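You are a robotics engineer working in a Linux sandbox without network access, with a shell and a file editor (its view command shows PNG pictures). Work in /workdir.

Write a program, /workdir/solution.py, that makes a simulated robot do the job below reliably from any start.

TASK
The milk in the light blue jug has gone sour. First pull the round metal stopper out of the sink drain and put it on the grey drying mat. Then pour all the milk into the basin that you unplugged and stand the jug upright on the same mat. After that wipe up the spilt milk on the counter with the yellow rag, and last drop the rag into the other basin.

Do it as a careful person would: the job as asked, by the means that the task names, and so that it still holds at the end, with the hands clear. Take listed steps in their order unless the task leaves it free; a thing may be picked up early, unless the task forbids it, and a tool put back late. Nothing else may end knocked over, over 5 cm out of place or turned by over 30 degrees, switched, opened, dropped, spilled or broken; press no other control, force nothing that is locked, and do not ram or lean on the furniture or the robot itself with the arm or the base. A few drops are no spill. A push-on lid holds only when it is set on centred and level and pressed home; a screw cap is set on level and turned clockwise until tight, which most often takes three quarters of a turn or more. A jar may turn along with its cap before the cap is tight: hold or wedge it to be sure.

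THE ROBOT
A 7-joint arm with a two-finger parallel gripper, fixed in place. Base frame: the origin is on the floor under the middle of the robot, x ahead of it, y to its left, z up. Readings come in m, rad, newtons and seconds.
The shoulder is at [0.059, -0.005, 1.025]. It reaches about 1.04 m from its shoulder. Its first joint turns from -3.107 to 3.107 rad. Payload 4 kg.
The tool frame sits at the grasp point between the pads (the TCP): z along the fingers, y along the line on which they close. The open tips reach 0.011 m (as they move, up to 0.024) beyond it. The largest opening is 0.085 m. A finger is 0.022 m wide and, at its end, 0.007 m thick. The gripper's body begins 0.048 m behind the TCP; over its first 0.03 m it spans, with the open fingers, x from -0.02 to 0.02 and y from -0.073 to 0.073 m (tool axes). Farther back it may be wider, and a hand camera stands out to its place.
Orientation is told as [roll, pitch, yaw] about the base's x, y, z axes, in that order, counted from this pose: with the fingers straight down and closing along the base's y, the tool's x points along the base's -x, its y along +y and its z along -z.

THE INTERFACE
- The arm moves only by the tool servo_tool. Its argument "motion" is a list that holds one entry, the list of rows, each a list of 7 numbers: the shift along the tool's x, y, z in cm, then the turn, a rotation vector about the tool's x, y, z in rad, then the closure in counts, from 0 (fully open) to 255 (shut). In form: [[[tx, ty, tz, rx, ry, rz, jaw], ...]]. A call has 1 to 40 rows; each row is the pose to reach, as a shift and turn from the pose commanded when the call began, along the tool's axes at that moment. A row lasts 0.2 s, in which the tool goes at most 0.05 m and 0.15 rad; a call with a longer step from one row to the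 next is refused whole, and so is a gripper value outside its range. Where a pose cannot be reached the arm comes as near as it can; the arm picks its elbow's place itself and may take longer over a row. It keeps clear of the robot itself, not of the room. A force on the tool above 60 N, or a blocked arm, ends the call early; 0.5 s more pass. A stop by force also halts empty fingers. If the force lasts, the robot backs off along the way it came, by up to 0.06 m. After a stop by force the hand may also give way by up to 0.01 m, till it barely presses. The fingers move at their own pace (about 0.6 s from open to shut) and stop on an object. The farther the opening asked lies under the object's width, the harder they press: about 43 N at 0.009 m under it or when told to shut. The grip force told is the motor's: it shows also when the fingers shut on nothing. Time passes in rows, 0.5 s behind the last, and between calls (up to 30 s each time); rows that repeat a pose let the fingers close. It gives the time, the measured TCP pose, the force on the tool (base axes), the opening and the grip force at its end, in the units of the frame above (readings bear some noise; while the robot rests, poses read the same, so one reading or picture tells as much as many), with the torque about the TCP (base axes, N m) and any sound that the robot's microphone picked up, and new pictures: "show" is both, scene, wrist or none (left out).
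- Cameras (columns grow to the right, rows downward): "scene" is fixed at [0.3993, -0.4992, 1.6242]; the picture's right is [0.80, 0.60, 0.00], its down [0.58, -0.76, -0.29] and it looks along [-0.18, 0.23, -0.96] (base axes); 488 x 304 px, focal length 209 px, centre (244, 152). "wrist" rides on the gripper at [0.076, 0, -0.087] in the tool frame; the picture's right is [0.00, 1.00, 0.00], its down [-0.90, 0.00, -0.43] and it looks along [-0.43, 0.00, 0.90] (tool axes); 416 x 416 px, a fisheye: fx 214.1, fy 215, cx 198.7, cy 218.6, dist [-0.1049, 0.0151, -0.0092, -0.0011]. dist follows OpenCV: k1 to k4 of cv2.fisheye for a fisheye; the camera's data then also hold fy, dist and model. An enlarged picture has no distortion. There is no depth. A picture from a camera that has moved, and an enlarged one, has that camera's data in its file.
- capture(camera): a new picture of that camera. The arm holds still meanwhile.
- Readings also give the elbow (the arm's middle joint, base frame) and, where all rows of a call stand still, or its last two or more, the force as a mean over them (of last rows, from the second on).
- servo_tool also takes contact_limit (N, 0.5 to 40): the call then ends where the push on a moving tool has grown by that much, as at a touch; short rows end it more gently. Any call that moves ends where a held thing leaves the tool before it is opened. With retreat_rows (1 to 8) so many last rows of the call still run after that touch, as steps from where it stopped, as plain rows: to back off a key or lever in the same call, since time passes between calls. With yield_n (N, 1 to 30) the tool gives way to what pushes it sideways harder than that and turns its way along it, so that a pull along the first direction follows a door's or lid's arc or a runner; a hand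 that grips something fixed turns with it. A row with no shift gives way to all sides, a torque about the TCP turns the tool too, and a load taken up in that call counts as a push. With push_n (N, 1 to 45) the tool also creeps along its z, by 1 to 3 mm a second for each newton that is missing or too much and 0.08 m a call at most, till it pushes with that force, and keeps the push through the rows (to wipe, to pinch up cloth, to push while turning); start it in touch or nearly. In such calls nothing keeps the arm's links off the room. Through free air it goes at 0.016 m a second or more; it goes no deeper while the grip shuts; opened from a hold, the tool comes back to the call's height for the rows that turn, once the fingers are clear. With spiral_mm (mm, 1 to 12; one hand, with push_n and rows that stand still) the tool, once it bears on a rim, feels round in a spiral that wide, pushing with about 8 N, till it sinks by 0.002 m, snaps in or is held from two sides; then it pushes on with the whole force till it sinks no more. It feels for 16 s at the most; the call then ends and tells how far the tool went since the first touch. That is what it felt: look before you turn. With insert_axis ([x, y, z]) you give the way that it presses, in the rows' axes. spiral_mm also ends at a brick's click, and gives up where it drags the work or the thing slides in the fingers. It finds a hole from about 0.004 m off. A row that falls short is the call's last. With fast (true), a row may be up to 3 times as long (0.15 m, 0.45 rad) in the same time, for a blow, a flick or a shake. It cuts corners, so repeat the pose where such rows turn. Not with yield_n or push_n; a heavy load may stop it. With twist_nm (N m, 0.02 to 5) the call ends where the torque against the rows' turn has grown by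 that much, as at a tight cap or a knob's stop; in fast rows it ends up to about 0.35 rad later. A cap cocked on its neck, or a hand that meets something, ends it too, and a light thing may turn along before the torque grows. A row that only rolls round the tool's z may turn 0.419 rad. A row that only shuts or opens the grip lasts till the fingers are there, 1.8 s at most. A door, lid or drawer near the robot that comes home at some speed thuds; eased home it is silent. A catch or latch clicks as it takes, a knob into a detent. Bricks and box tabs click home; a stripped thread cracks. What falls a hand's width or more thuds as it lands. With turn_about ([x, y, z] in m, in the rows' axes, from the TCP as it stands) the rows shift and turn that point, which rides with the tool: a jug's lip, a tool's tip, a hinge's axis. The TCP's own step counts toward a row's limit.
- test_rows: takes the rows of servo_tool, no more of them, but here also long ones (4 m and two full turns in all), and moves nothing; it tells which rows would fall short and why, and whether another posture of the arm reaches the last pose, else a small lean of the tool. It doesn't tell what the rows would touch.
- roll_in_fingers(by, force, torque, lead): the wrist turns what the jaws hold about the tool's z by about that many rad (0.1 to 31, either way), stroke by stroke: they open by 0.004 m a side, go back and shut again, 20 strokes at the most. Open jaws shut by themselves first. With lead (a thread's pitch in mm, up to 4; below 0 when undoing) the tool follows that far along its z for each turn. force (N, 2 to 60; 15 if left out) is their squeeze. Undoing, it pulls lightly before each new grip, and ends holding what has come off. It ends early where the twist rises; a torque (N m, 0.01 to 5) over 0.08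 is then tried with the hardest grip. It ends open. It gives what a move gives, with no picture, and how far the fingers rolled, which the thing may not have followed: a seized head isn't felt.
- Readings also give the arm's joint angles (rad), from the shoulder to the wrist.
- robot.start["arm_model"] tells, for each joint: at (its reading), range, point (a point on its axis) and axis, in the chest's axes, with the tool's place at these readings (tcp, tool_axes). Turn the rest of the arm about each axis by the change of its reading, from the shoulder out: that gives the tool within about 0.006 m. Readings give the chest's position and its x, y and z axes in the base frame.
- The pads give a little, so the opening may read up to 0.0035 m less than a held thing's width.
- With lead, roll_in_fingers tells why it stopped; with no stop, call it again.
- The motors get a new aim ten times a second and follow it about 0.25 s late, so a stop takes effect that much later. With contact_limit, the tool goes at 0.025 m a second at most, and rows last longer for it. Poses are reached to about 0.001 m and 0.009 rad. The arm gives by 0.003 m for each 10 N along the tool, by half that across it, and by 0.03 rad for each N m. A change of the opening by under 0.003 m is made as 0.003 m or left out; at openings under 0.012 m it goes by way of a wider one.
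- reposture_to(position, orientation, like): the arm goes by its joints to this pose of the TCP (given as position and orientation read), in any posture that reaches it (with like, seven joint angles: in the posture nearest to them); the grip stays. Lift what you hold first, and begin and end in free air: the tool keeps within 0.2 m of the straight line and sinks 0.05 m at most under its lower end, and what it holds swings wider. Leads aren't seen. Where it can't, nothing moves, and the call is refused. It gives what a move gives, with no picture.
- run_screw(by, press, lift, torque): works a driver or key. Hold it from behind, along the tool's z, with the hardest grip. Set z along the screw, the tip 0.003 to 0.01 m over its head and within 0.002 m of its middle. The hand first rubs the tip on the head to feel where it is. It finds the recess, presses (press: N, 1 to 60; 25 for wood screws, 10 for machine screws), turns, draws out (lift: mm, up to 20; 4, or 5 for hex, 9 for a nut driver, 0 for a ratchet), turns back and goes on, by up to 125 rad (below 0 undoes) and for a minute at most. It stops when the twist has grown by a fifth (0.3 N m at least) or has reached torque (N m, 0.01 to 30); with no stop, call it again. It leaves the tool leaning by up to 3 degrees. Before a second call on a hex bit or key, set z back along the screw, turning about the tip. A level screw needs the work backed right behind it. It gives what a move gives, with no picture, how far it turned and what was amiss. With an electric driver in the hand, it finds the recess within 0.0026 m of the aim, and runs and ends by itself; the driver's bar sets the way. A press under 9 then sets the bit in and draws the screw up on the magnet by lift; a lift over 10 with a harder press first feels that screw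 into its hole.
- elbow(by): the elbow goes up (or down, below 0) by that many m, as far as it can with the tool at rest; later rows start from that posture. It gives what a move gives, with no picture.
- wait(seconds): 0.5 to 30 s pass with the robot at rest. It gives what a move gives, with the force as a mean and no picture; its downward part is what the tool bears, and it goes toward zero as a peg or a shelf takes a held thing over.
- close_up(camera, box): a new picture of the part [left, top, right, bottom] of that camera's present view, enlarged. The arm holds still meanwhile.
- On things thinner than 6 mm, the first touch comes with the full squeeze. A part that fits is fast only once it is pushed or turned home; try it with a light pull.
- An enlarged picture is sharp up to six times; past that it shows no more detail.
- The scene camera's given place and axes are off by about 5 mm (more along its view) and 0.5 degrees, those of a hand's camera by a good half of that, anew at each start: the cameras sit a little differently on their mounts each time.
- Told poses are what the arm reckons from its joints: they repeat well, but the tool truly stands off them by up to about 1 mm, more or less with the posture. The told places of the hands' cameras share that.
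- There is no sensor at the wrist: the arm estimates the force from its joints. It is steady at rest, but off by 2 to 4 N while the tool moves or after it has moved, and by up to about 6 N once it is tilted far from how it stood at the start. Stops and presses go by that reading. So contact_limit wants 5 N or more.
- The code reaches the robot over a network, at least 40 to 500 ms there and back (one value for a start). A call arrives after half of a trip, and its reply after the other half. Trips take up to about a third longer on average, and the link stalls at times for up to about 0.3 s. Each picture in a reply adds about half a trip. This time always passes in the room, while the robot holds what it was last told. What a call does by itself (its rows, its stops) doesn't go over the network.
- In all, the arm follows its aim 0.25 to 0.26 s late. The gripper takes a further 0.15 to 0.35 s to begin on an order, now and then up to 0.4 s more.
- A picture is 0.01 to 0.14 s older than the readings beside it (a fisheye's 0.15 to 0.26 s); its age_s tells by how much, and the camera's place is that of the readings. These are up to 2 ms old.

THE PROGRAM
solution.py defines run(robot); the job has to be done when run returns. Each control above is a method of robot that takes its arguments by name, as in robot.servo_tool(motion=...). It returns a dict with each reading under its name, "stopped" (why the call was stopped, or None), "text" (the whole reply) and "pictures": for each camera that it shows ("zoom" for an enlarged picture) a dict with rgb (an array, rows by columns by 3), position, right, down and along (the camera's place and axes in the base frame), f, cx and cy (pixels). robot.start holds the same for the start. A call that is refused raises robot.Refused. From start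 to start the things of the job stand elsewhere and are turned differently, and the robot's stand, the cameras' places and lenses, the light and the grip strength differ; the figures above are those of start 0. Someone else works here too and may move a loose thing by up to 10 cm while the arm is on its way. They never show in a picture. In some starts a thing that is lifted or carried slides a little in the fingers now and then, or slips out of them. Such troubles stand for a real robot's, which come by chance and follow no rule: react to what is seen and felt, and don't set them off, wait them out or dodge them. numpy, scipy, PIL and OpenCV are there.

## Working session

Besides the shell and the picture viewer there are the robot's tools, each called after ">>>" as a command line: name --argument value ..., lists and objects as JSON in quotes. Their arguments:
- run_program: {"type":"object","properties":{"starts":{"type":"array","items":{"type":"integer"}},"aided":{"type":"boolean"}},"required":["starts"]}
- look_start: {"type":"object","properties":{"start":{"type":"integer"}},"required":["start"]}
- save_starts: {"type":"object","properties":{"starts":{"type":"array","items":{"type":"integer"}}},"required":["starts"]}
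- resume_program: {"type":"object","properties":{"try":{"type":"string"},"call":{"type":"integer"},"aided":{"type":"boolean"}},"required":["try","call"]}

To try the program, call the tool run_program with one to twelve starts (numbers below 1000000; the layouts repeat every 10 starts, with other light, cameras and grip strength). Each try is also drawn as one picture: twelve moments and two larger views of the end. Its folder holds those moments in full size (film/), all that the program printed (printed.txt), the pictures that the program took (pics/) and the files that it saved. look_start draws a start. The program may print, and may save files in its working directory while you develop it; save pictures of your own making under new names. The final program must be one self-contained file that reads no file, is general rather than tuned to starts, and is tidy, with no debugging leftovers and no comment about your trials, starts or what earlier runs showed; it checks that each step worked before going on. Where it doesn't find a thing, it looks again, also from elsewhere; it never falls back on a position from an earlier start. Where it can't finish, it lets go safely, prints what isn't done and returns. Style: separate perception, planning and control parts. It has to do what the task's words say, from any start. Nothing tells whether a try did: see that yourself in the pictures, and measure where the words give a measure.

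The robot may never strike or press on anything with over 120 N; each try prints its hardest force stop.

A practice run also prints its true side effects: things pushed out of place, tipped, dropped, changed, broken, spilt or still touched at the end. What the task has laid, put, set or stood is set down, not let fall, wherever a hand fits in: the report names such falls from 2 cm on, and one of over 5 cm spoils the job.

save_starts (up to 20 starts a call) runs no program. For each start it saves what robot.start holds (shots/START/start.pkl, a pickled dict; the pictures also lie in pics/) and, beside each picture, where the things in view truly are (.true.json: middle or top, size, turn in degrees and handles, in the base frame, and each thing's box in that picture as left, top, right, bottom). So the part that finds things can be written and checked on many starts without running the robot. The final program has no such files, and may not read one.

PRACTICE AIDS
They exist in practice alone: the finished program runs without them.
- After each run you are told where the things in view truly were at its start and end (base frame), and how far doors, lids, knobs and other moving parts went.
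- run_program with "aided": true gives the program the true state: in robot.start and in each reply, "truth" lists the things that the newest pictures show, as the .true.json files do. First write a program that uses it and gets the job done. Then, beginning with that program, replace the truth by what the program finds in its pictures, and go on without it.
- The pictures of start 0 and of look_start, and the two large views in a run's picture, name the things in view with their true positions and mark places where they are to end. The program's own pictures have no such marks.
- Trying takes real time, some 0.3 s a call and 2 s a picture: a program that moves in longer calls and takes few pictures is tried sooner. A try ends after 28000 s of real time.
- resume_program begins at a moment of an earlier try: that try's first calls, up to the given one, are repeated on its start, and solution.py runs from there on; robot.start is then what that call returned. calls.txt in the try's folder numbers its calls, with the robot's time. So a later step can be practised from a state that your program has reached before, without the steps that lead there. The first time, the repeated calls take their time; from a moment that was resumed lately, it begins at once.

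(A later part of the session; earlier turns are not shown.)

```bash
cd /workdir; sed -n 53,66p src/d_things.py; grep -n "def surface_votes" -A22 src/c_room.py; grep -n "def stone_mask\|def stone" -A14 src/*.py | head -40; grep -n "def find_mat" -A16 src/*.py
```

```text
def find_spill(views, grid):
    """Points of the largest compact white patch that has bare stone all round it, or None."""
    shown, stony = surface_votes(views, grid, lambda rgb, stone: stone)
    for patch in white_patches(views, grid, 10e-4):
        around = border(patch, 0.015 / grid.cell, 0.04 / grid.cell)
        short, long = np.sqrt(np.linalg.eigvalsh(np.cov(pixels_of(patch).T)))
        if stony[around].sum() > 0.8 * shown[around].sum() and long < 3 * short:
            return grid.points[patch]
    return None


def milk_left(views, spill):
    """Points of the white patches on or next to a spill that two views agree on, as glints do not."""
src/c_room.py:1:def stone_pattern(view, grid):
src/c_room.py-2-    rgb, seen = view.top_down(grid)
src/c_room.py-3-    log = np.log(brightness(rgb))
src/c_room.py-4-    return blur(log, 0.8) - blur(log, 0.01 / grid.cell), seen
src/c_room.py-5-
src/c_room.py-6-
src/c_room.py-7-def between(a, b, z, cell):
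src/c_room.py-8-    """A grid at a height under the middle of two views."""
src/c_room.py-9-    return Grid(at_height((a.pose.p + b.pose.p) / 2, z), 0.3, cell)
src/c_room.py-10-
src/c_room.py-11-
src/c_room.py-12-def rough_counter_height(views):
src/c_room.py-13-    """The height at which the stone's pattern lines up between neighbouring views."""
src/c_room.py-14-    def agreement(z):
src/c_room.py-15-        total = 0.0
--
src/c_room.py:36:def stone_matches(a, b, z, half=12, search=9):
src/c_room.py-37-    """Pairs of rays, in the axes of two cameras, that meet the same bit of the stone."""
src/c_room.py-38-    grid = between(a, b, z, 0.002)
src/c_room.py-39-    (first, seen_a), (second, seen_b) = stone_pattern(a, grid), stone_pattern(b, grid)
src/c_room.py-40-    size = half + search
src/c_room.py-41-    usable = ndimage.minimum_filter(seen_a, 2 * half + 1) & ndimage.minimum_filter(seen_b, 2 * size + 1)
src/c_room.py-42-    pairs = []
src/c_room.py-43-    for i, j in itertools.product(range(size, len(first) - size, 2 * half - 6), repeat=2):
src/c_room.py-44-        patch = first[i - half:i + half + 1, j - half:j + half + 1]
src/c_room.py-45-        if not usable[i, j] or patch.std() < 0.05:
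src/c_room.py-46-            continue
src/c_room.py-47-        match = cv2.matchTemplate(second[i - size:i + size + 1, j - size:j + size + 1], patch, cv2.TM_CCOEFF_NORMED)
src/c_room.py-48-        u, v = np.unravel_index(np.argmax(match), match.shape)
src/c_room.py-49-        rival = np.max(match[np.hypot(*(np.indices(match.shape) - [[[u]], [[v]]])) > 4])
src/c_room.py-50-        if match[u, v] > max(0.6, rival + 0.2) and 0 < min(u, v) and max(u, v) < 2 * search:
src/d_things.py:21:def find_mat(views, grid):
src/d_things.py-22-    """The cells of a grid where bare mat shows: a smooth, dull, purplish grey area in the stone."""
src/d_things.py-23-    def is_mat(rgb, stone):
src/d_things.py-24-        light = blur(brightness(rgb), 0.005 / grid.cell) / np.median(brightness(rgb)[stone])
src/d_things.py-25-        smooth = grain(rgb, 0.008 / grid.cell) < 0.03
src/d_things.py-26-        return smooth & mat_coloured(rgb, 0.005 / grid.cell) & (0.55 < light) & (light < 2.6)
src/d_things.py-27-
src/d_things.py-28-    shown, passed = surface_votes(views, grid, is_mat)
src/d_things.py-29-    mask = (passed >= min(2, len(views))) & (passed >= 0.4 * shown)
src/d_things.py-30-    mask = morph(morph(mask, cv2.MORPH_CLOSE, 0.008 / grid.cell), cv2.MORPH_OPEN, 0.025 / grid.cell)
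src/d_things.py-31-    found = blobs(mask, 0.02 / grid.cell ** 2)
src/d_things.py-32-    return morph(found[0], cv2.MORPH_DILATE, 0.008 / grid.cell) if found else None
src/d_things.py-33-
src/d_things.py-34-
src/d_things.py-35-def shows_mat_round(view, point):
src/d_things.py-36-    """Whether a view shows mostly mat round the stopper at a point."""
src/d_things.py-37-    grid = Grid(point, STOPPER_RADIUS + 0.025, 0.002)
```

```bash
cd /workdir; ls; ls src dev; wc -l src/* solution.py; cat dev/build.sh; cat dev/ed.py
```

```text
dev
log.txt
pics
runs
shots
solution.py
src
start0
v
dev:
build.sh
c1.py
cal.pkl
ds.py
e1.py
e10.py
e2.py
e3.py
e4.py
e5.py
e6.py
e7.py
e8.py
e9.py
ed.py
faults.py
k1.py
k2.py
k3.py
k4.py
k5.py
k6.py
lg.sh
lib0.py
m1.py
m2.py
mont.py
pv.py
solution_v024.py
src_v024
t1.py
t10.py
t11.py
t12.py
t13.py
t14.py
t15.py
t16.py
t17.py
t18.py
t19.py
t2.py
t20.py
t21.py
t22.py
t23.py
t24.py
t25.py
t26.py
t27.py
t28.py
t29.py
t3.py
t30.py
t31.py
t32.py
t4.py
t5.py
t6.py
t7.py
t8.py
t9.py
table.py
trace.py
x1.py
x2.py
x3.py
x4.py
x5.py
x6.py
x7.py
x8.py
x9.py

src:
a_head.py
b_view.py
c_room.py
d_things.py
e_jug.py
f_plan.py
g_arm.py
h_job.py
    98 src/a_head.py
   157 src/b_view.py
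   174 src/c_room.py
   118 src/d_things.py
   155 src/e_jug.py
   304 src/f_plan.py
    72 src/g_arm.py
   423 src/h_job.py
  1501 solution.py
  3002 total
#!/bin/bash
cd /workdir; cat src/[a-z]_*.py > solution.py
for f in "$@"; do cat dev/$f.py >> solution.py; done
python -c "import ast,sys; ast.parse(open('/workdir/solution.py').read())" && wc -l solution.py
def sub(f,a,b):
    f='/workdir/'+f; s=open(f).read(); assert s.count(a)==1,(f,a[:60],s.count(a)); open(f,'w').write(s.replace(a,b))
def between(f,a,b,new):
    f='/workdir/'+f; s=open(f).read(); i=s.index(a); j=s.index(b,i) if b else len(s); open(f,'w').write(s[:i]+new+s[j:])
```

```bash
cd /workdir; cat src/h_job.py
```

```text
class Job:
    """The steps of the job. Each looks first, acts, checks the result and raises Setback if that is amiss."""

    def __init__(self, robot):
        self.plan = Planner(robot.start)
        self.arm = Arm(robot, self.plan)
        self.mount, self.white = upright(np.zeros(3)), np.ones(3)  # corrections of the wrist camera
        self.surveys = 0
        self.drain = self.other_drain = self.mat_grid = self.mat = None
        self.stopper = self.rag = self.spill = None
        self.jug_places = []
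        self.release = OPEN  # the closure that lets go of what is being handled

    # Getting about and looking

    def take_posture(self, pose):
        """Bring the arm into its usual posture at a pose in free air, if it is far from that."""
        joints = self.plan.kinematics.solve([pose])[0][0]
        if np.abs(joints - self.arm.joints).max() > 0.35:
            with contextlib.suppress(self.arm.robot.Refused):
                self.arm.reposture(pose, joints)

    def travel(self, goal):
        departure, arrival = self.plan.transit(self.arm.pose, goal)
        if len(departure) > 1:
            self.arm.move(departure)
            self.take_posture(departure[-1])
            departure = []
        self.arm.move(departure + arrival)

    def look(self):
        view = View(self.arm.picture(), self.arm.pose, self.arm.width, self.white)
        view.pose = view.pose @ self.mount
        return view

    def look_from(self, pose):
        self.travel(pose)
        return self.look()

    def look_down(self, point, distance):
        """A view of a point from above; for a point down in a basin the hand stays over the rim."""
        return self.look_from(self.plan.looking(point, max(distance, self.plan.counter + 0.17 - point[2])))

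    def look_twice(self, point):
        side = 0.07 * heading(self.plan.azimuth(point) + math.pi / 2)
        return [self.look_down(point + sign * side, 0.28) for sign in (-1, 1)]

    def look_round(self):
        poses = self.plan.survey(self.surveys, self.arm.pose.p)
        self.surveys += 1
        views = [self.look_from(poses[0])]
        for pose in poses[1:]:
            self.arm.move([pose])
            views.append(self.look())
        return views

    def look_aslant(self, point):
        perch, poses = self.plan.slanting_looks(point)
        self.travel(perch)
        views = []
        for pose in poses:
            views.append(self.look_from(pose))
            self.arm.move([perch])
        return views

    def counter_grid(self, cell):
        return Grid(at_height(self.plan.shoulder, self.plan.counter), 0.95, cell)

    def find_things(self):
        """Look round, calibrate the camera on the stone, and note where everything is."""
        plan = self.plan
        self.take_posture(plan.perch(plan.azimuth(self.arm.pose.p)))
        self.mount = upright(np.zeros(3))
        views = self.look_round()
        counter = rough_counter_height(views)
        self.mount, plan.counter = calibrate(views + self.look_aslant(stoniest_place(views, counter)), counter)
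        for view in views:
            view.pose = view.pose @ self.mount
        drains = sorted(find_drains(views, plan.counter), key=lambda drain: -drain.shine)
        if len(drains) < 2:
            raise Setback('the two drains were not found')
        self.drain, self.other_drain, self.white = drains[0].point, drains[1].point, drains[0].white
        self.stopper = self.drain
        across = np.cross(self.drain - self.other_drain, UP)
        plan.inward = bearing(across * np.dot(across, self.drain - plan.shoulder))
        for view in views:
            view.balance(self.white)
        self.mat_grid = self.counter_grid(0.004)
        self.mat = find_mat(views, self.mat_grid)
        if self.mat is None:
            raise Setback('the mat was not found')
        self.note_loose_things(views)

    def note_loose_things(self, views):
        plan = self.plan
        self.jug_places = jug_candidates(views, plan.shoulder, 0.85, plan.counter)
        rag = find_rag(views, plan.counter)
        self.rag = None if rag is None else rag.mean(0)

    def search(self):
        """Look round anew for the loose things, with the fingers close together so that they hide less."""
        if not self.arm.holding:
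            self.arm.jaw = ROUND_HANDLE
        views = self.look_round()
        self.note_loose_things(views)
        return views

    def not_found(self, name):
        """Search for the sake of the next attempt, and give up this one."""
        self.search()
        return Setback(f'{name} was not found')

    def share_on_mat(self, point, radius):
        return self.mat[self.mat_grid.distances(point) < radius].mean()

    # The stopper

    def unplug(self):
        if not self.stopper_is_on_mat():
            self.take_stopper()
            self.put_stopper_on_mat()
            if not self.stopper_is_on_mat():
                raise Setback('the stopper is not on the mat')

    def stopper_spot(self):
        spot = self.plan.mat_spot(self.mat_grid, self.mat, self.drain)
        return spot + (MAT_THICKNESS + STOPPER_HEIGHT / 2) * UP

    def stopper_is_on_mat(self):
        """Find the stopper: where it last was, or else anywhere from the mat to the drain."""
        spot = self.stopper_spot()
        for place in (self.stopper, at_height((self.drain + spot) / 2, spot[2]), self.drain, spot):
            view = self.look_down(place, 0.28)
            found = find_stopper_anywhere(view, place, self.drain, spot[2])
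            if found is not None:
                self.stopper = found
                return (self.share_on_mat(found, STOPPER_RADIUS + 0.006) > 0.99
                        and shows_mat_round(view, at_height(found, self.plan.counter)))
        raise Setback('the stopper was not found')

    def take_stopper(self):
        arm = self.arm
        arm.jaw = self.release = ROUND_KNOB
        view = self.look_from(self.plan.knob_grasp(self.stopper).shifted(0.09 * UP))
        stopper = find_stopper(view, self.stopper, 0.03, least=0.45)
        if stopper is None:
            raise Setback('the stopper is no longer under the hand')
        grasp = self.plan.knob_grasp(stopper)
        arm.move([grasp.shifted(0.03 * UP)])
        if arm.feel(grasp.shifted(-0.02 * UP)):
            arm.rise(0.005, GENTLE)
        arm.grip(SHUT)
        arm.rise(0.03, GENTLE)
        if abs(arm.width - KNOB_WIDTH) > 0.008:
            raise Setback('the fingers missed the stopper\'s knob')

    def put_stopper_on_mat(self):
        arm, spot = self.arm, self.stopper_spot()
        down = self.plan.knob_grasp(spot, along_mat=True)
        over = down.shifted(0.06 * UP)
        self.stopper = spot
        arm.move([Pose(at_height(arm.pose.p, over.p[2]), arm.pose.R), over, down.shifted(0.025 * UP)])
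        if arm.feel(down.shifted(-0.012 * UP), 6) and arm.pose.p[2] > down.p[2] + 0.006:
            arm.feel(down.shifted(-0.012 * UP), 8)
        arm.grip(ROUND_KNOB)
        arm.rise(0.1)

    # The jug

    def empty_jug(self):
        jug, full = self.locate_jug()
        if full or not self.stands_on_mat(jug):
            for _ in range(5):
                if self.plan.handle_is_handy(jug) or self.stands_on_mat(jug):
                    break
                self.turn_jug(jug)
                jug, _ = self.locate_jug()
            grip = self.take_jug(jug)
            grip = self.pour(grip)
            self.put_jug_on_mat(grip)
            jug, full = self.locate_jug()
            if full or not self.stands_on_mat(jug):
                raise Setback('there is still milk in the jug' if full else 'the jug does not stand on the mat')

    def stands_on_mat(self, jug):
        return self.share_on_mat(jug.p, JUG_WALL[0][1]) > 0.85

    def locate_jug(self):
        """The pose of the standing jug, and whether there is milk in it."""
        for place in self.jug_places:
            view = self.look_down(place + 0.1 * UP, 0.21)
            for candidate in jug_candidates([view], place, 0.16, place[2], count=2):
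                fit = fit_standing_jug(view, candidate)
                if fit.quality > 0.5:
                    self.jug_places = [at_height(fit.pose.p, place[2])]
                    return upright(self.jug_places[0], fit.pose.yaw), holds_milk(view, fit.pose)
        raise self.not_found('the jug')

    def recheck_jug(self, jug):
        """The jug's pose as seen from where the hand is now, provided that it has hardly changed."""
        fit = refine_jug(self.look(), jug, (0.008, 0.004, 0.003))
        if fit.quality < 0.4 or apart(fit.pose.p, jug.p) > 0.012 or abs(wrap(fit.pose.yaw - jug.yaw)) > 0.2:
            raise Setback('the jug is not where it was')
        return upright(at_height(fit.pose.p, jug.p[2]), fit.pose.yaw)

    def turn_jug(self, jug):
        arm = self.arm
        over, *stroke = self.plan.jug_turn(jug)
        arm.jaw = self.release = ROUND_WALL
        self.travel(over)
        shift = self.recheck_jug(jug).p - jug.p
        stroke = [pose.shifted(shift) for pose in stroke]
        arm.move([stroke[0].shifted(0.045 * UP)])
        if arm.feel(stroke[0]) and arm.feel(stroke[0]):
            raise Setback('the fingers met the jug\'s rim')
        arm.grip(SHUT)
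        arm.move(stroke[1:], STEADY)
        arm.grip(ROUND_WALL)
        arm.rise(0.07, STEADY)

    def take_jug(self, jug):
        """Lift the jug by its handle; returns the tool's pose in the jug's frame."""
        arm = self.arm
        arm.jaw = self.release = ROUND_HANDLE
        self.travel(self.plan.handle_approach(jug)[0])
        jug = self.recheck_jug(jug)
        arm.move(self.plan.handle_approach(jug)[1:2], STEADY)
        jug = self.recheck_jug(jug)
        _, before, at = self.plan.handle_approach(jug)
        arm.move([before], STEADY)
        if arm.feel(at) and arm.feel(at):
            raise Setback('the fingers did not get round the handle')
        arm.move([jug @ HANDLE_GRIP], GENTLE)
        arm.grip(SHUT)
        grip = jug.inverse() @ arm.pose
        arm.rise(0.015, GENTLE)
        if abs(arm.width - HANDLE_WIDTH) > 0.002:
            raise Setback('the fingers do not hold the straight part of the handle')
        return self.check_grip(grip)

    def check_grip(self, grip):
        """The tool's pose in the frame of the held jug, corrected if that has slid in the fingers."""
        view = self.look()
        if not self.arm.holding:
            raise Setback('the jug has left the fingers')
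        fit = fit_held_jug(view, self.arm.pose @ grip.inverse(), self.arm.pose)
        seen = fit.pose.inverse() @ self.arm.pose
        distance, angle = gap(grip, seen)
        if fit.quality < 0.45 or (distance < 0.008 and angle < radians(6)):
            return grip
        if gap(HANDLE_GRIP, seen)[1] > radians(25):
            raise Setback('the jug has swung in the fingers')
        return seen

    def pour(self, grip):
        """Carry the jug to the unplugged basin, empty it and bring it upright again."""
        def tilting(first, last, step):
            return [plan.pouring(self.drain, tilt) @ grip for tilt in np.arange(first, last + step / 2, step)]

        arm, plan = self.arm, self.plan
        way = plan.jug_to_basin(arm.pose @ grip.inverse(), self.drain, self.stopper_spot())
        arm.move([jug @ grip for jug in way], STEADY)
        grip = self.check_grip(grip)
        arm.move(tilting(0, 39, 3) + tilting(40, 115, 1.5))
        arm.wait(4)
        arm.move(tilting(115, 0, -5))
        return self.check_grip(grip)

    def put_jug_on_mat(self, grip):
        arm, plan = self.arm, self.plan
        spot = plan.mat_spot(self.mat_grid, self.mat, self.drain, taken=self.stopper) + MAT_THICKNESS * UP
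        jug = plan.jug_on_mat(spot, grip)
        arm.move([(jug @ grip).shifted(0.055 * UP)], STEADY)
        self.jug_places.insert(0, spot)
        down = jug @ self.check_grip(grip)
        arm.move([down.shifted(0.015 * UP)], STEADY)
        if arm.feel(down.shifted(-0.003 * UP), 6) and arm.pose.p[2] > down.p[2] + 0.005:
            arm.feel(down.shifted(-0.003 * UP), 8)
        arm.grip(ROUND_HANDLE)
        over, before, at = plan.handle_approach(jug)
        arm.move([at], GENTLE)
        arm.move([before, over], STEADY)

    # The rag

    def wipe(self):
        if self.spill is None:
            self.spill = self.locate_spill()
        if not self.arm.holding:
            self.take_rag()
        self.wipe_up()

    def locate_spill(self):
        spill = find_spill(self.search(), self.counter_grid(0.003))
        if spill is not None:
            spill = find_spill(self.look_twice(spill.mean(0)), Grid(spill.mean(0), 0.2, 0.002))
        if spill is None:
            raise Setback('the spilt milk was not found')
        return spill

    def take_rag(self):
        arm, plan = self.arm, self.plan
        arm.jaw = self.release = OPEN
        rag = None if self.rag is None else find_rag(self.look_twice(self.rag), plan.counter)
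        if rag is None:
            raise self.not_found('the rag')
        self.rag = rag.mean(0)
        grasp = plan.rag_grasp(rag, (self.drain, self.other_drain))
        view = self.look_from(Pose(at_height(grasp.p, plan.counter + 0.12), grasp.R))
        if not shows_rag(view, self.rag):
            raise Setback('the rag is not where it was')
        arm.move([grasp.shifted(0.06 * UP)])
        arm.feel(grasp.shifted(-0.01 * UP))
        arm.grip(SHUT, rows=8, push_n=8)
        arm.rise(0.03, GENTLE)
        arm.rise(plan.counter + 0.12 - arm.pose.p[2], STEADY)
        if not arm.holding:
            raise Setback('the fingers missed the rag')

    def carry_rag(self, goal):
        way = self.plan.rag_way(self.arm.pose.p, goal.p, self.stopper_spot())
        try:
            self.arm.move(way)
            self.take_posture(way[-1])
            self.arm.move([goal])
        finally:
            self.rag = at_height(self.arm.pose.p, self.plan.counter)

    def wipe_up(self):
        """Wipe over the spill again and again, until a further pass makes no difference and no milk shows."""
        arm, plan = self.arm, self.plan
        middle = self.spill.mean(0)
        watch = plan.looking_past(middle, self.drain)
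        self.carry_rag(watch)
        self.rag = middle
        before = self.look()
        for number in range(6):
            path = plan.wiping(self.spill, number)
            first = Pose(middle, path[0].R) if number == 0 else path[0]
            arm.move([first.shifted(0.17 * UP), first.shifted(0.055 * UP)])
            arm.feel(first.shifted(0.015 * UP), 6)
            if number == 0:
                arm.wait(2)
            arm.move([Pose(at_height(pose.p, arm.pose.p[2]), pose.R) for pose in path], STEADY, push_n=5)
            arm.move([plan.reaching(at_height(arm.pose.p, watch.p[2])), watch])
            after = self.look()
            if not arm.holding:
                raise Setback('the rag slipped from the fingers')
            if number and darkening(before, after, self.spill) < 0.07:
                left = milk_left([after, self.look_from(watch.shifted(-0.08 * UP))], self.spill)
                if not left:
                    return
                self.spill = np.concatenate([self.spill] + left)
            before = after
        raise Setback('milk still shows on the counter')

    def drop_rag(self):
        arm = self.arm
        if not arm.holding and not self.rag_is_in_basin():
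            self.take_rag()
        if arm.holding:
            drop = self.plan.rag_drop(self.other_drain, self.drain)
            self.carry_rag(drop.shifted(0.22 * UP))
            arm.move([drop], STEADY)
            arm.grip(ROUND_KNOB)
            self.rag = at_height(drop.p, self.other_drain[2])
            arm.rise(0.2, STEADY)
            if not self.rag_is_in_basin():
                raise Setback('the rag is not in the other basin')

    def rag_is_in_basin(self):
        floor = at_height(self.plan.rag_drop(self.other_drain, self.drain).p, self.other_drain[2])
        rag = find_rag(self.look_twice(floor), self.plan.counter)
        if rag is None:
            return False
        self.rag = rag.mean(0)
        return self.rag[2] < self.plan.counter - 0.09 and apart(self.rag, self.other_drain) < 0.19

    # Setbacks

    def attempt(self, step, times):
        """Try a step until it passes its checks, getting clear after each setback."""
        for _ in range(times):
            try:
                step()
                return True
            except (Setback, self.arm.robot.Refused) as trouble:
                print(f'Setback: {trouble}')
                self.get_clear(keep_rag=True)
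        return False

    def get_clear(self, keep_rag=False):
        """Set down what is held where it was taken, and withdraw the hand into free air."""
        arm = self.arm
        if not (keep_rag and arm.holding and self.release == OPEN):
            if arm.holding:
                *way, source = way_back(arm.pose, arm.trail)
                astray = arm.follow(way[:-2], STEADY)
                arm.feel(arm.pose.shifted(-0.3 * UP) if astray else source)
            arm.grip(self.release)
        back = arm.pose.shifted(-0.06 * arm.pose.R[:, 2])
        if arm.pose.p[2] < self.plan.clear_height:
            arm.follow([back, Pose(at_height(back.p, max(back.p[2], self.plan.clear_height)), back.R)], STEADY)

    def park(self):
        self.arm.follow([self.plan.perch(self.plan.azimuth(self.arm.pose.p))], BRISK)


def run(robot):
    job = Job(robot)
    steps = ((job.find_things, 3, 'find the sink and the mat'),
             (job.unplug, 5, 'put the stopper on the mat'),
             (job.empty_jug, 7, 'pour the milk away and stand the jug on the mat'),
             (job.wipe, 5, 'wipe up the spilt milk'),
             (job.drop_rag, 4, 'drop the rag into the other basin'))
    for index, (step, times, _) in enumerate(steps):
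        if not job.attempt(step, times):
            job.get_clear()
            print('Not done: ' + '; '.join(name for *_, name in steps[index:]) + '.')
            break
    else:
        print('All steps are done.')
    job.park()
```

```bash
cd /workdir; cat src/f_plan.py
```

```text
# --------------------------------------------------------------------------------------------------
# Planning
# --------------------------------------------------------------------------------------------------

WRIST_LENGTH = 0.31  # from the wrist's centre to the grasp point
WRIST_DISTANCE = 0.38  # from the first joint's axis; nearer than this the elbow can flip over
WRIST_REACH = 0.72  # from the shoulder, with the elbow still slightly bent
CAMERA_PLACE = np.array([0.076, 0.0, -0.087])
SIGHT = np.array([-math.sin(radians(8)), 0.0, math.cos(radians(8))])  # passes clear of the fingers


def hand_axes(azimuth, pitch):
    """Tool axes with the fingers along an azimuth, pitched down, and the camera on top."""
    x = heading(azimuth) * math.sin(pitch) + UP * math.cos(pitch)
    z = heading(azimuth) * math.cos(pitch) - UP * math.sin(pitch)
    return np.column_stack([x, np.cross(z, x), z])


def placing(axes, offset, point):
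    """The pose with these axes that brings an offset in its own frame to a point."""
    return Pose(point - axes @ offset, axes)


def gap(a, b):
    """Distance and angle between two poses."""
    return np.linalg.norm(b.p - a.p), np.linalg.norm(turn_vector(a.R.T @ b.R))


def subdivide(start, poses, step, swing):
    """Straight moves from a start through the poses, in steps of limited length and angle."""
    rows = []
    for a, b in zip([start] + poses, poses):
        distance, angle = gap(a, b)
        count = max(1, math.ceil(max(distance / step, angle / swing) - 1e-6))
        rotation = turn_vector(a.R.T @ b.R)
        rows += [Pose(a.p + (b.p - a.p) * share, a.R @ turn(rotation * share))
                 for share in np.arange(1, count + 1) / count]
    return rows


def way_back(here, trail):
    """The poses of a trail in reverse, from the one nearest to here, with its loops left out."""
    way = []
    while trail:
        costs = np.array([gap(here, pose) for pose in trail]) @ [1.0, 0.2]
        index = np.argmax(costs <= max(costs.min(), 0.01))
        here, trail = trail[index], trail[:index]
        way.append(here)
    return way


# The tool in the jug's frame when it holds the handle: one finger through the loop, the other outside.
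HANDLE_GRIP = placing(hand_axes(radians(95), radians(26)), 0.007 * UP, HANDLE_BAR)


def leaning(jug, share=1.0):
    """The jug leant towards the hand: should it slide, it swings against the finger in the loop, not off it."""
    return jug @ placing(turn([share * radians(14), 0, 0]), HANDLE_BAR, HANDLE_BAR)


class Kinematics:
    """Postures of the arm, worked out for many poses at once."""

    def __init__(self, start):
        model = start['arm_model']
        chest = Pose(np.array(start['chest position']), np.array(start['chest axes']).T)
        self.rest, self.limits = np.array(model['at']), np.array(model['range'])
        self.points, self.axes = chest.apply(model['point']), np.array(model['axis']) @ chest.R.T
        self.tool = chest @ Pose(np.array(model['tcp']), np.array(model['tool_axes']).T)
        self.shoulder = at_height(self.points[0], self.points[1][2])

    def forward(self, joints):
        """The tool's places and axes, and the Jacobians."""
        R, shift = np.tile(np.eye(3), (len(joints), 1, 1)), np.zeros(3)
        hinges = []
        for point, axis, angles in zip(self.points, self.axes, (joints - self.rest).T):
            hinges.append((R @ point + shift, R @ axis))
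            R = R @ turn(np.outer(angles, axis))
            shift = hinges[-1][0] - R @ point
        places = R @ self.tool.p + shift
        columns = [np.hstack([np.cross(axis, places - point), WRIST_LENGTH * axis]) for point, axis in hinges]
        return places, R @ self.tool.R, np.stack(columns, -1)

    def solve(self, poses, joints=None):
        """Elbow-up postures for poses, and how far each is from joint limits and singular postures."""
        places, axes = np.array([pose.p for pose in poses]), np.array([pose.R for pose in poses])
        wrists = places - WRIST_LENGTH * axes[..., 2] - self.shoulder
        azimuths = np.arctan2(wrists[:, 1], wrists[:, 0])
        if joints is None:
            joints = np.outer(azimuths, [0.75, 0, 0, 0, 0, 0, 0]) + [0, 0.5, 0, 1.5, 0, 0.9, 0]
        joints[:, 2] = -0.45 * azimuths  # the first joint lags, which keeps the elbow off the robot's mast
        for _ in range(30):
            p, R, jacobian = self.forward(joints)
            jacobian[..., 2] = 0
            error = np.hstack([places - p, WRIST_LENGTH * turn_vector(axes @ R.swapaxes(1, 2))])
            pull = np.linalg.solve(jacobian @ jacobian.swapaxes(1, 2) + 1e-4 * np.eye(6), error[..., None])
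            step = np.sum(jacobian * pull, 1)
            joints = joints + step / np.maximum(1, np.abs(step).max(1, keepdims=True) / 0.3)
        room = np.minimum(joints - self.limits[:, 0], self.limits[:, 1] - joints).min(1)
        room = np.min([room, joints[:, 1] + 0.05, joints[:, 3] - 0.25, np.abs(joints[:, 5])], 0)
        return joints, np.where(np.linalg.norm(error, axis=1) < 0.003, room, -1.0)

    def margins(self, paths):
        """For each of some paths of equally many poses, the least room that the arm has along it."""
        joints, least = None, np.inf
        for poses in zip(*paths):
            joints, room = self.solve(poses, joints)
            least = np.minimum(least, room)
        return least


class Planner:
    """Tool poses and paths. The counter's height and the direction across it are set once they are seen."""

    def __init__(self, start):
        self.kinematics = Kinematics(start)
        self.shoulder = self.kinematics.shoulder
        self.clear_height = self.perch(0).p[2] - 0.11
        self.counter = self.inward = None

    def azimuth(self, point):
        return bearing(point - self.shoulder)

    def reaching(self, point, offset=np.zeros(3), flattest=radians(65)):
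        """A pose from above that brings an offset of the tool to a point, with the wrist at an easy distance."""
        lean = (apart(point, self.shoulder) - offset[0] - WRIST_DISTANCE) / (WRIST_LENGTH + offset[2])
        pitch = np.clip(math.acos(np.clip(lean, -1, 1)), flattest, radians(102))
        return placing(hand_axes(self.azimuth(point), pitch), offset, point)

    def within_reach(self, pose):
        """The pose, with the hand leaning towards the shoulder if the wrist would otherwise be too far away."""
        out = pose.p - self.shoulder
        distance = np.linalg.norm(out)
        allowed = (distance ** 2 + WRIST_LENGTH ** 2 - WRIST_REACH ** 2) / (2 * distance * WRIST_LENGTH)
        excess = math.acos(np.clip(pose.R[:, 2] @ out / distance, -1, 1)) - math.acos(np.clip(allowed, -1, 1))
        if excess <= 0:
            return pose
        axis = np.cross(pose.R[:, 2], out)
        return Pose(pose.p, turn(excess * axis / np.linalg.norm(axis)) @ pose.R)

    def roomy(self, pose):
        """The pose, shifted outward if the wrist would otherwise be too near to the first joint's axis."""
        wrist = pose.p - WRIST_LENGTH * pose.R[:, 2]
        return pose.shifted(max(0.0, WRIST_DISTANCE - apart(wrist, self.shoulder)) * heading(self.azimuth(wrist)))

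    def transit(self, start, goal):
        """The way through free air between two poses: directly if they are near, else from perch to perch."""
        def at_least(pose, z):
            return Pose(at_height(pose.p, max(pose.p[2], z)), pose.R)

        if apart(start.p, goal.p) < 0.16:
            lift, swing, over = at_least(start, goal.p[2]), [], at_least(goal, start.p[2])
        else:
            first, last = self.azimuth(start.p), self.azimuth(goal.p)
            swing = [self.perch(azimuth) for azimuth in np.linspace(first, last, 2 + int(abs(last - first) / 0.08))]
            lift, over = at_least(start, self.clear_height), at_least(goal, self.clear_height)
        approach = subdivide((swing or [lift])[-1], [over], 0.04, 0.12)
        return [lift] + swing, [self.roomy(pose) for pose in approach] + [goal]

    def looking(self, point, distance):
        return self.reaching(point, CAMERA_PLACE + distance * SIGHT)

    def looking_past(self, point, towards):
        """A look from beside a point, so that what hangs from the fingers does not hide it."""
        azimuth = self.azimuth(point)
        side = np.sign(self.azimuth(towards) - azimuth) * heading(azimuth + math.pi / 2)
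        return self.reaching(at_height(point + 0.16 * side - 0.06 * heading(azimuth), self.counter + 0.22))

    def perch(self, azimuth, radius=0.41):
        """A pose near the robot and above everything on the counter."""
        return self.reaching(self.shoulder + radius * heading(azimuth) + 0.195 * UP)

    def survey(self, attempt, start):
        """Poses for a look round, beginning on the nearer side; each attempt looks from other places."""
        radius, count = ((0.46, 7), (0.43, 10), (0.44, 9))[attempt % 3]
        azimuths = np.radians(np.linspace(-90, 90, count)) * (-1 if self.azimuth(start) > 0 else 1)
        return [self.perch(azimuth, radius) for azimuth in azimuths]

    def slanting_looks(self, point):
        """A perch near a point, and two slanting looks at the counter from there, to the right and to the left."""
        azimuth = np.clip(self.azimuth(point), -radians(60), radians(60))
        perch = self.perch(azimuth, 0.46)
        return perch, [Pose(perch.p, hand_axes(azimuth + radians(side), radians(40))) for side in (-70, 70)]

    def mat_spot(self, grid, mat, sink, taken=None):
        """A place with bare mat all round, as near to the robot and the sink as may be, and clear of another."""
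        clearance = cv2.distanceTransform(mat.astype(np.uint8), cv2.DIST_L2, 5) * grid.cell
        cost = grid.distances(self.shoulder) + grid.distances(sink) + 20 * np.maximum(0.06 - clearance, 0)
        if taken is not None:
            cost += 5 * np.maximum(0.145 - grid.distances(taken), 0)
        return grid.best(np.where(clearance > 0, -cost, -np.inf))

    def knob_grasp(self, stopper, along_mat=False):
        """The grasp of the stopper's knob; on the mat the hand is turned to keep clear of the dish rack."""
        azimuth = self.azimuth(stopper)
        if along_mat:
            azimuth = self.inward + np.clip(wrap(azimuth - self.inward), -radians(20), radians(20))
        return placing(hand_axes(azimuth, radians(72)), 0.012 * UP, stopper + 0.012 * UP)

    @staticmethod
    def handle_approach(jug):
        """Poses over, before and at the handle; the last is a little outward, to keep off the jug's wall."""
        at = (jug @ HANDLE_GRIP).shifted(0.003 * jug.R[:, 0])
        before = at.shifted(-0.06 * at.R[:, 2])
        return [before.shifted(0.08 * UP), before, at]

    def handle_margins(self, place, yaws):
        return self.kinematics.margins([self.handle_approach(upright(place, yaw)) for yaw in yaws])

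    def handiest_yaw(self, place):
        """The direction of the handle, roughly back at the robot, in which the arm has most room to take it."""
        yaws = self.azimuth(place) - np.radians([165, 160, 170, 155, 175, 150, 145])
        return yaws[np.argmax(np.minimum(self.handle_margins(place, yaws), 0.3))]

    def handle_is_handy(self, jug):
        off = abs(wrap(jug.yaw - self.handiest_yaw(jug.p)))
        return off < radians(5) or (off < radians(20) and self.handle_margins(jug.p, [jug.yaw])[0] > 0.18)

    def jug_turn(self, jug):
        """A stroke that takes the jug by its wall and turns it on the spot until its handle is handy, or part way."""
        def stroke(side, facing, lean, amount, count):
            poses = [Pose(at_height(jug.p, jug.p[2] + 0.106) + 0.038 * heading(angle),
                          hand_axes(angle + facing, math.pi / 2 - lean))
                     for angle in jug.yaw + side + np.linspace(0, amount, count)]
            return [poses[0].shifted(0.06 * UP)] + poses

        open_side = bearing(-heading(self.azimuth(jug.p)) - heading(self.inward))
        sides = np.radians([-135, -120, -100, -80, -60, -40, 40, 60, 80, 100, 120, 135])
        pinches = list(itertools.product(sides, np.radians([-90, 90]), np.radians([0, 15, 30, 45])))
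        for amount in wrap(self.handiest_yaw(jug.p) - jug.yaw) * np.array([1, 0.66, 0.5, 0.33, 0.2]):
            margins = self.kinematics.margins([stroke(*pinch, amount, 4) for pinch in pinches])
            options = []
            for (side, facing, lean), margin in zip(pinches, margins):
                off = np.abs(wrap(jug.yaw + side + np.linspace(0, amount, 5) - open_side)).max()
                if off < radians(78) and margin >= 0.12:
                    options.append((1.3 * lean + off / 2 + 0.3 * facing - 3 * min(margin, 0.35), side, facing, lean))
            if options:
                return stroke(*min(options)[1:], amount, 2 + int(abs(amount) / 0.08))
        raise Setback('the arm cannot turn the jug where it stands')

    def pouring(self, drain, tilt):
        """The jug's pose at a tilt in degrees, with its lip over the drain and as low as the basin allows."""
        yaw = self.azimuth(drain) + radians(np.interp(tilt, [20, 70], [-165, -125]))
        lip = at_height(drain, self.counter + np.interp(tilt, [0, 15, 55, 115], [0.175, 0.13, 0.015, 0.02]))
        jug = placing(turn(UP * yaw) @ turn([0, -radians(tilt), 0]), JUG_LIP, lip)
        return leaning(jug, np.interp(tilt, [20, 60], [1, 0]))

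    def detour(self, start, end, mat_corner):
        """The point, if one is needed, by which a level way leads round the front of the mat and its rack."""
        gate = at_height(mat_corner - 0.135 * heading(self.inward), end[2])
        return [gate] if np.dot((start - gate)[:2], (end - gate)[:2]) < 0 else []

    def carrying(self, point):
        """The leaning jug at a point, turned so that the arm has room."""
        jugs = [leaning(upright(point, self.azimuth(point) - radians(angle))) for angle in (160, 155, 165, 150, 145)]
        return jugs[np.argmax(np.minimum(self.kinematics.solve([jug @ HANDLE_GRIP for jug in jugs])[1], 0.25))]

    def jug_to_basin(self, jug, drain, mat_corner):
        """Poses of the jug on its way to the basin."""
        end = self.pouring(drain, 0)
        points = [at_height(jug.p, end.p[2])] + self.detour(jug.p, end.p, mat_corner)
        return [self.carrying(point) for point in points] + [end]

    def rag_way(self, start, end, mat_corner):
        """Poses that carry the rag over sink and counter, where it can be picked up again should it fall."""
        start, end = (at_height(point, self.counter + 0.22) for point in (start, end))
        corners = [upright(point) for point in [start] + self.detour(start, end, mat_corner) + [end]]
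        return [self.reaching(pose.p) for pose in subdivide(corners[0], corners, 0.04, 1.0)]

    def jug_on_mat(self, spot, grip):
        """How to stand the jug on a spot, with the hand coming along the mat's free side."""
        jugs = [upright(spot, self.inward - radians(95 - angle)) for angle in (5, 10, 0, 15, -5, 20)]
        margins = self.kinematics.margins([self.handle_approach(jug) + [(jug @ grip).shifted(0.06 * UP)]
                                           for jug in jugs])
        return jugs[np.argmax(np.minimum(margins, 0.3))]

    def rag_grasp(self, rag, drains):
        """A pinch from straight above that closes along the rag; in a basin the camera keeps off the wall."""
        middle = rag.mean(0)
        across = bearing(np.linalg.eigh(np.cov(rag[:, :2].T))[1][:, 0])
        facing = self.azimuth(middle)
        if middle[2] < self.counter - 0.06:
            facing = bearing(min(drains, key=lambda drain: apart(drain, middle)) - middle)
        grasps = [Pose(middle, hand_axes(azimuth, math.pi / 2))
                  for azimuth in sorted((across, across + math.pi), key=lambda azimuth: abs(wrap(azimuth - facing)))]
        return grasps[np.argmax(np.minimum(self.kinematics.solve(grasps)[1], 0.1))]

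    def wiping(self, spill, number):
        """A zigzag over a spill; each pass begins on another side."""
        middle = spill.mean(0)
        axes = self.reaching(middle, flattest=radians(75)).R
        frame = upright(middle, self.azimuth(middle) + number * math.pi / 2)
        local = frame.inverse().apply(spill)
        low, high = local.min(0), local.max(0)
        lanes = np.linspace(low[1] - 0.005, high[1] + 0.005, 2 + int((high[1] - low[1]) / 0.018))
        ends = np.array([low[0] + 0.005, high[0] - 0.005])
        return [Pose(frame.apply([x, y, 0]), axes) for i, y in enumerate(lanes) for x in ends[::(-1) ** i]]

    def rag_drop(self, basin, other):
        """The pose from which the rag is let go: down in a basin, short of the tap, towards the other basin."""
        point = basin - 0.1 * heading(self.inward) + 0.08 * heading(bearing(other - basin))
        return Pose(at_height(point, self.counter - 0.045), hand_axes(self.inward, radians(72)))
```

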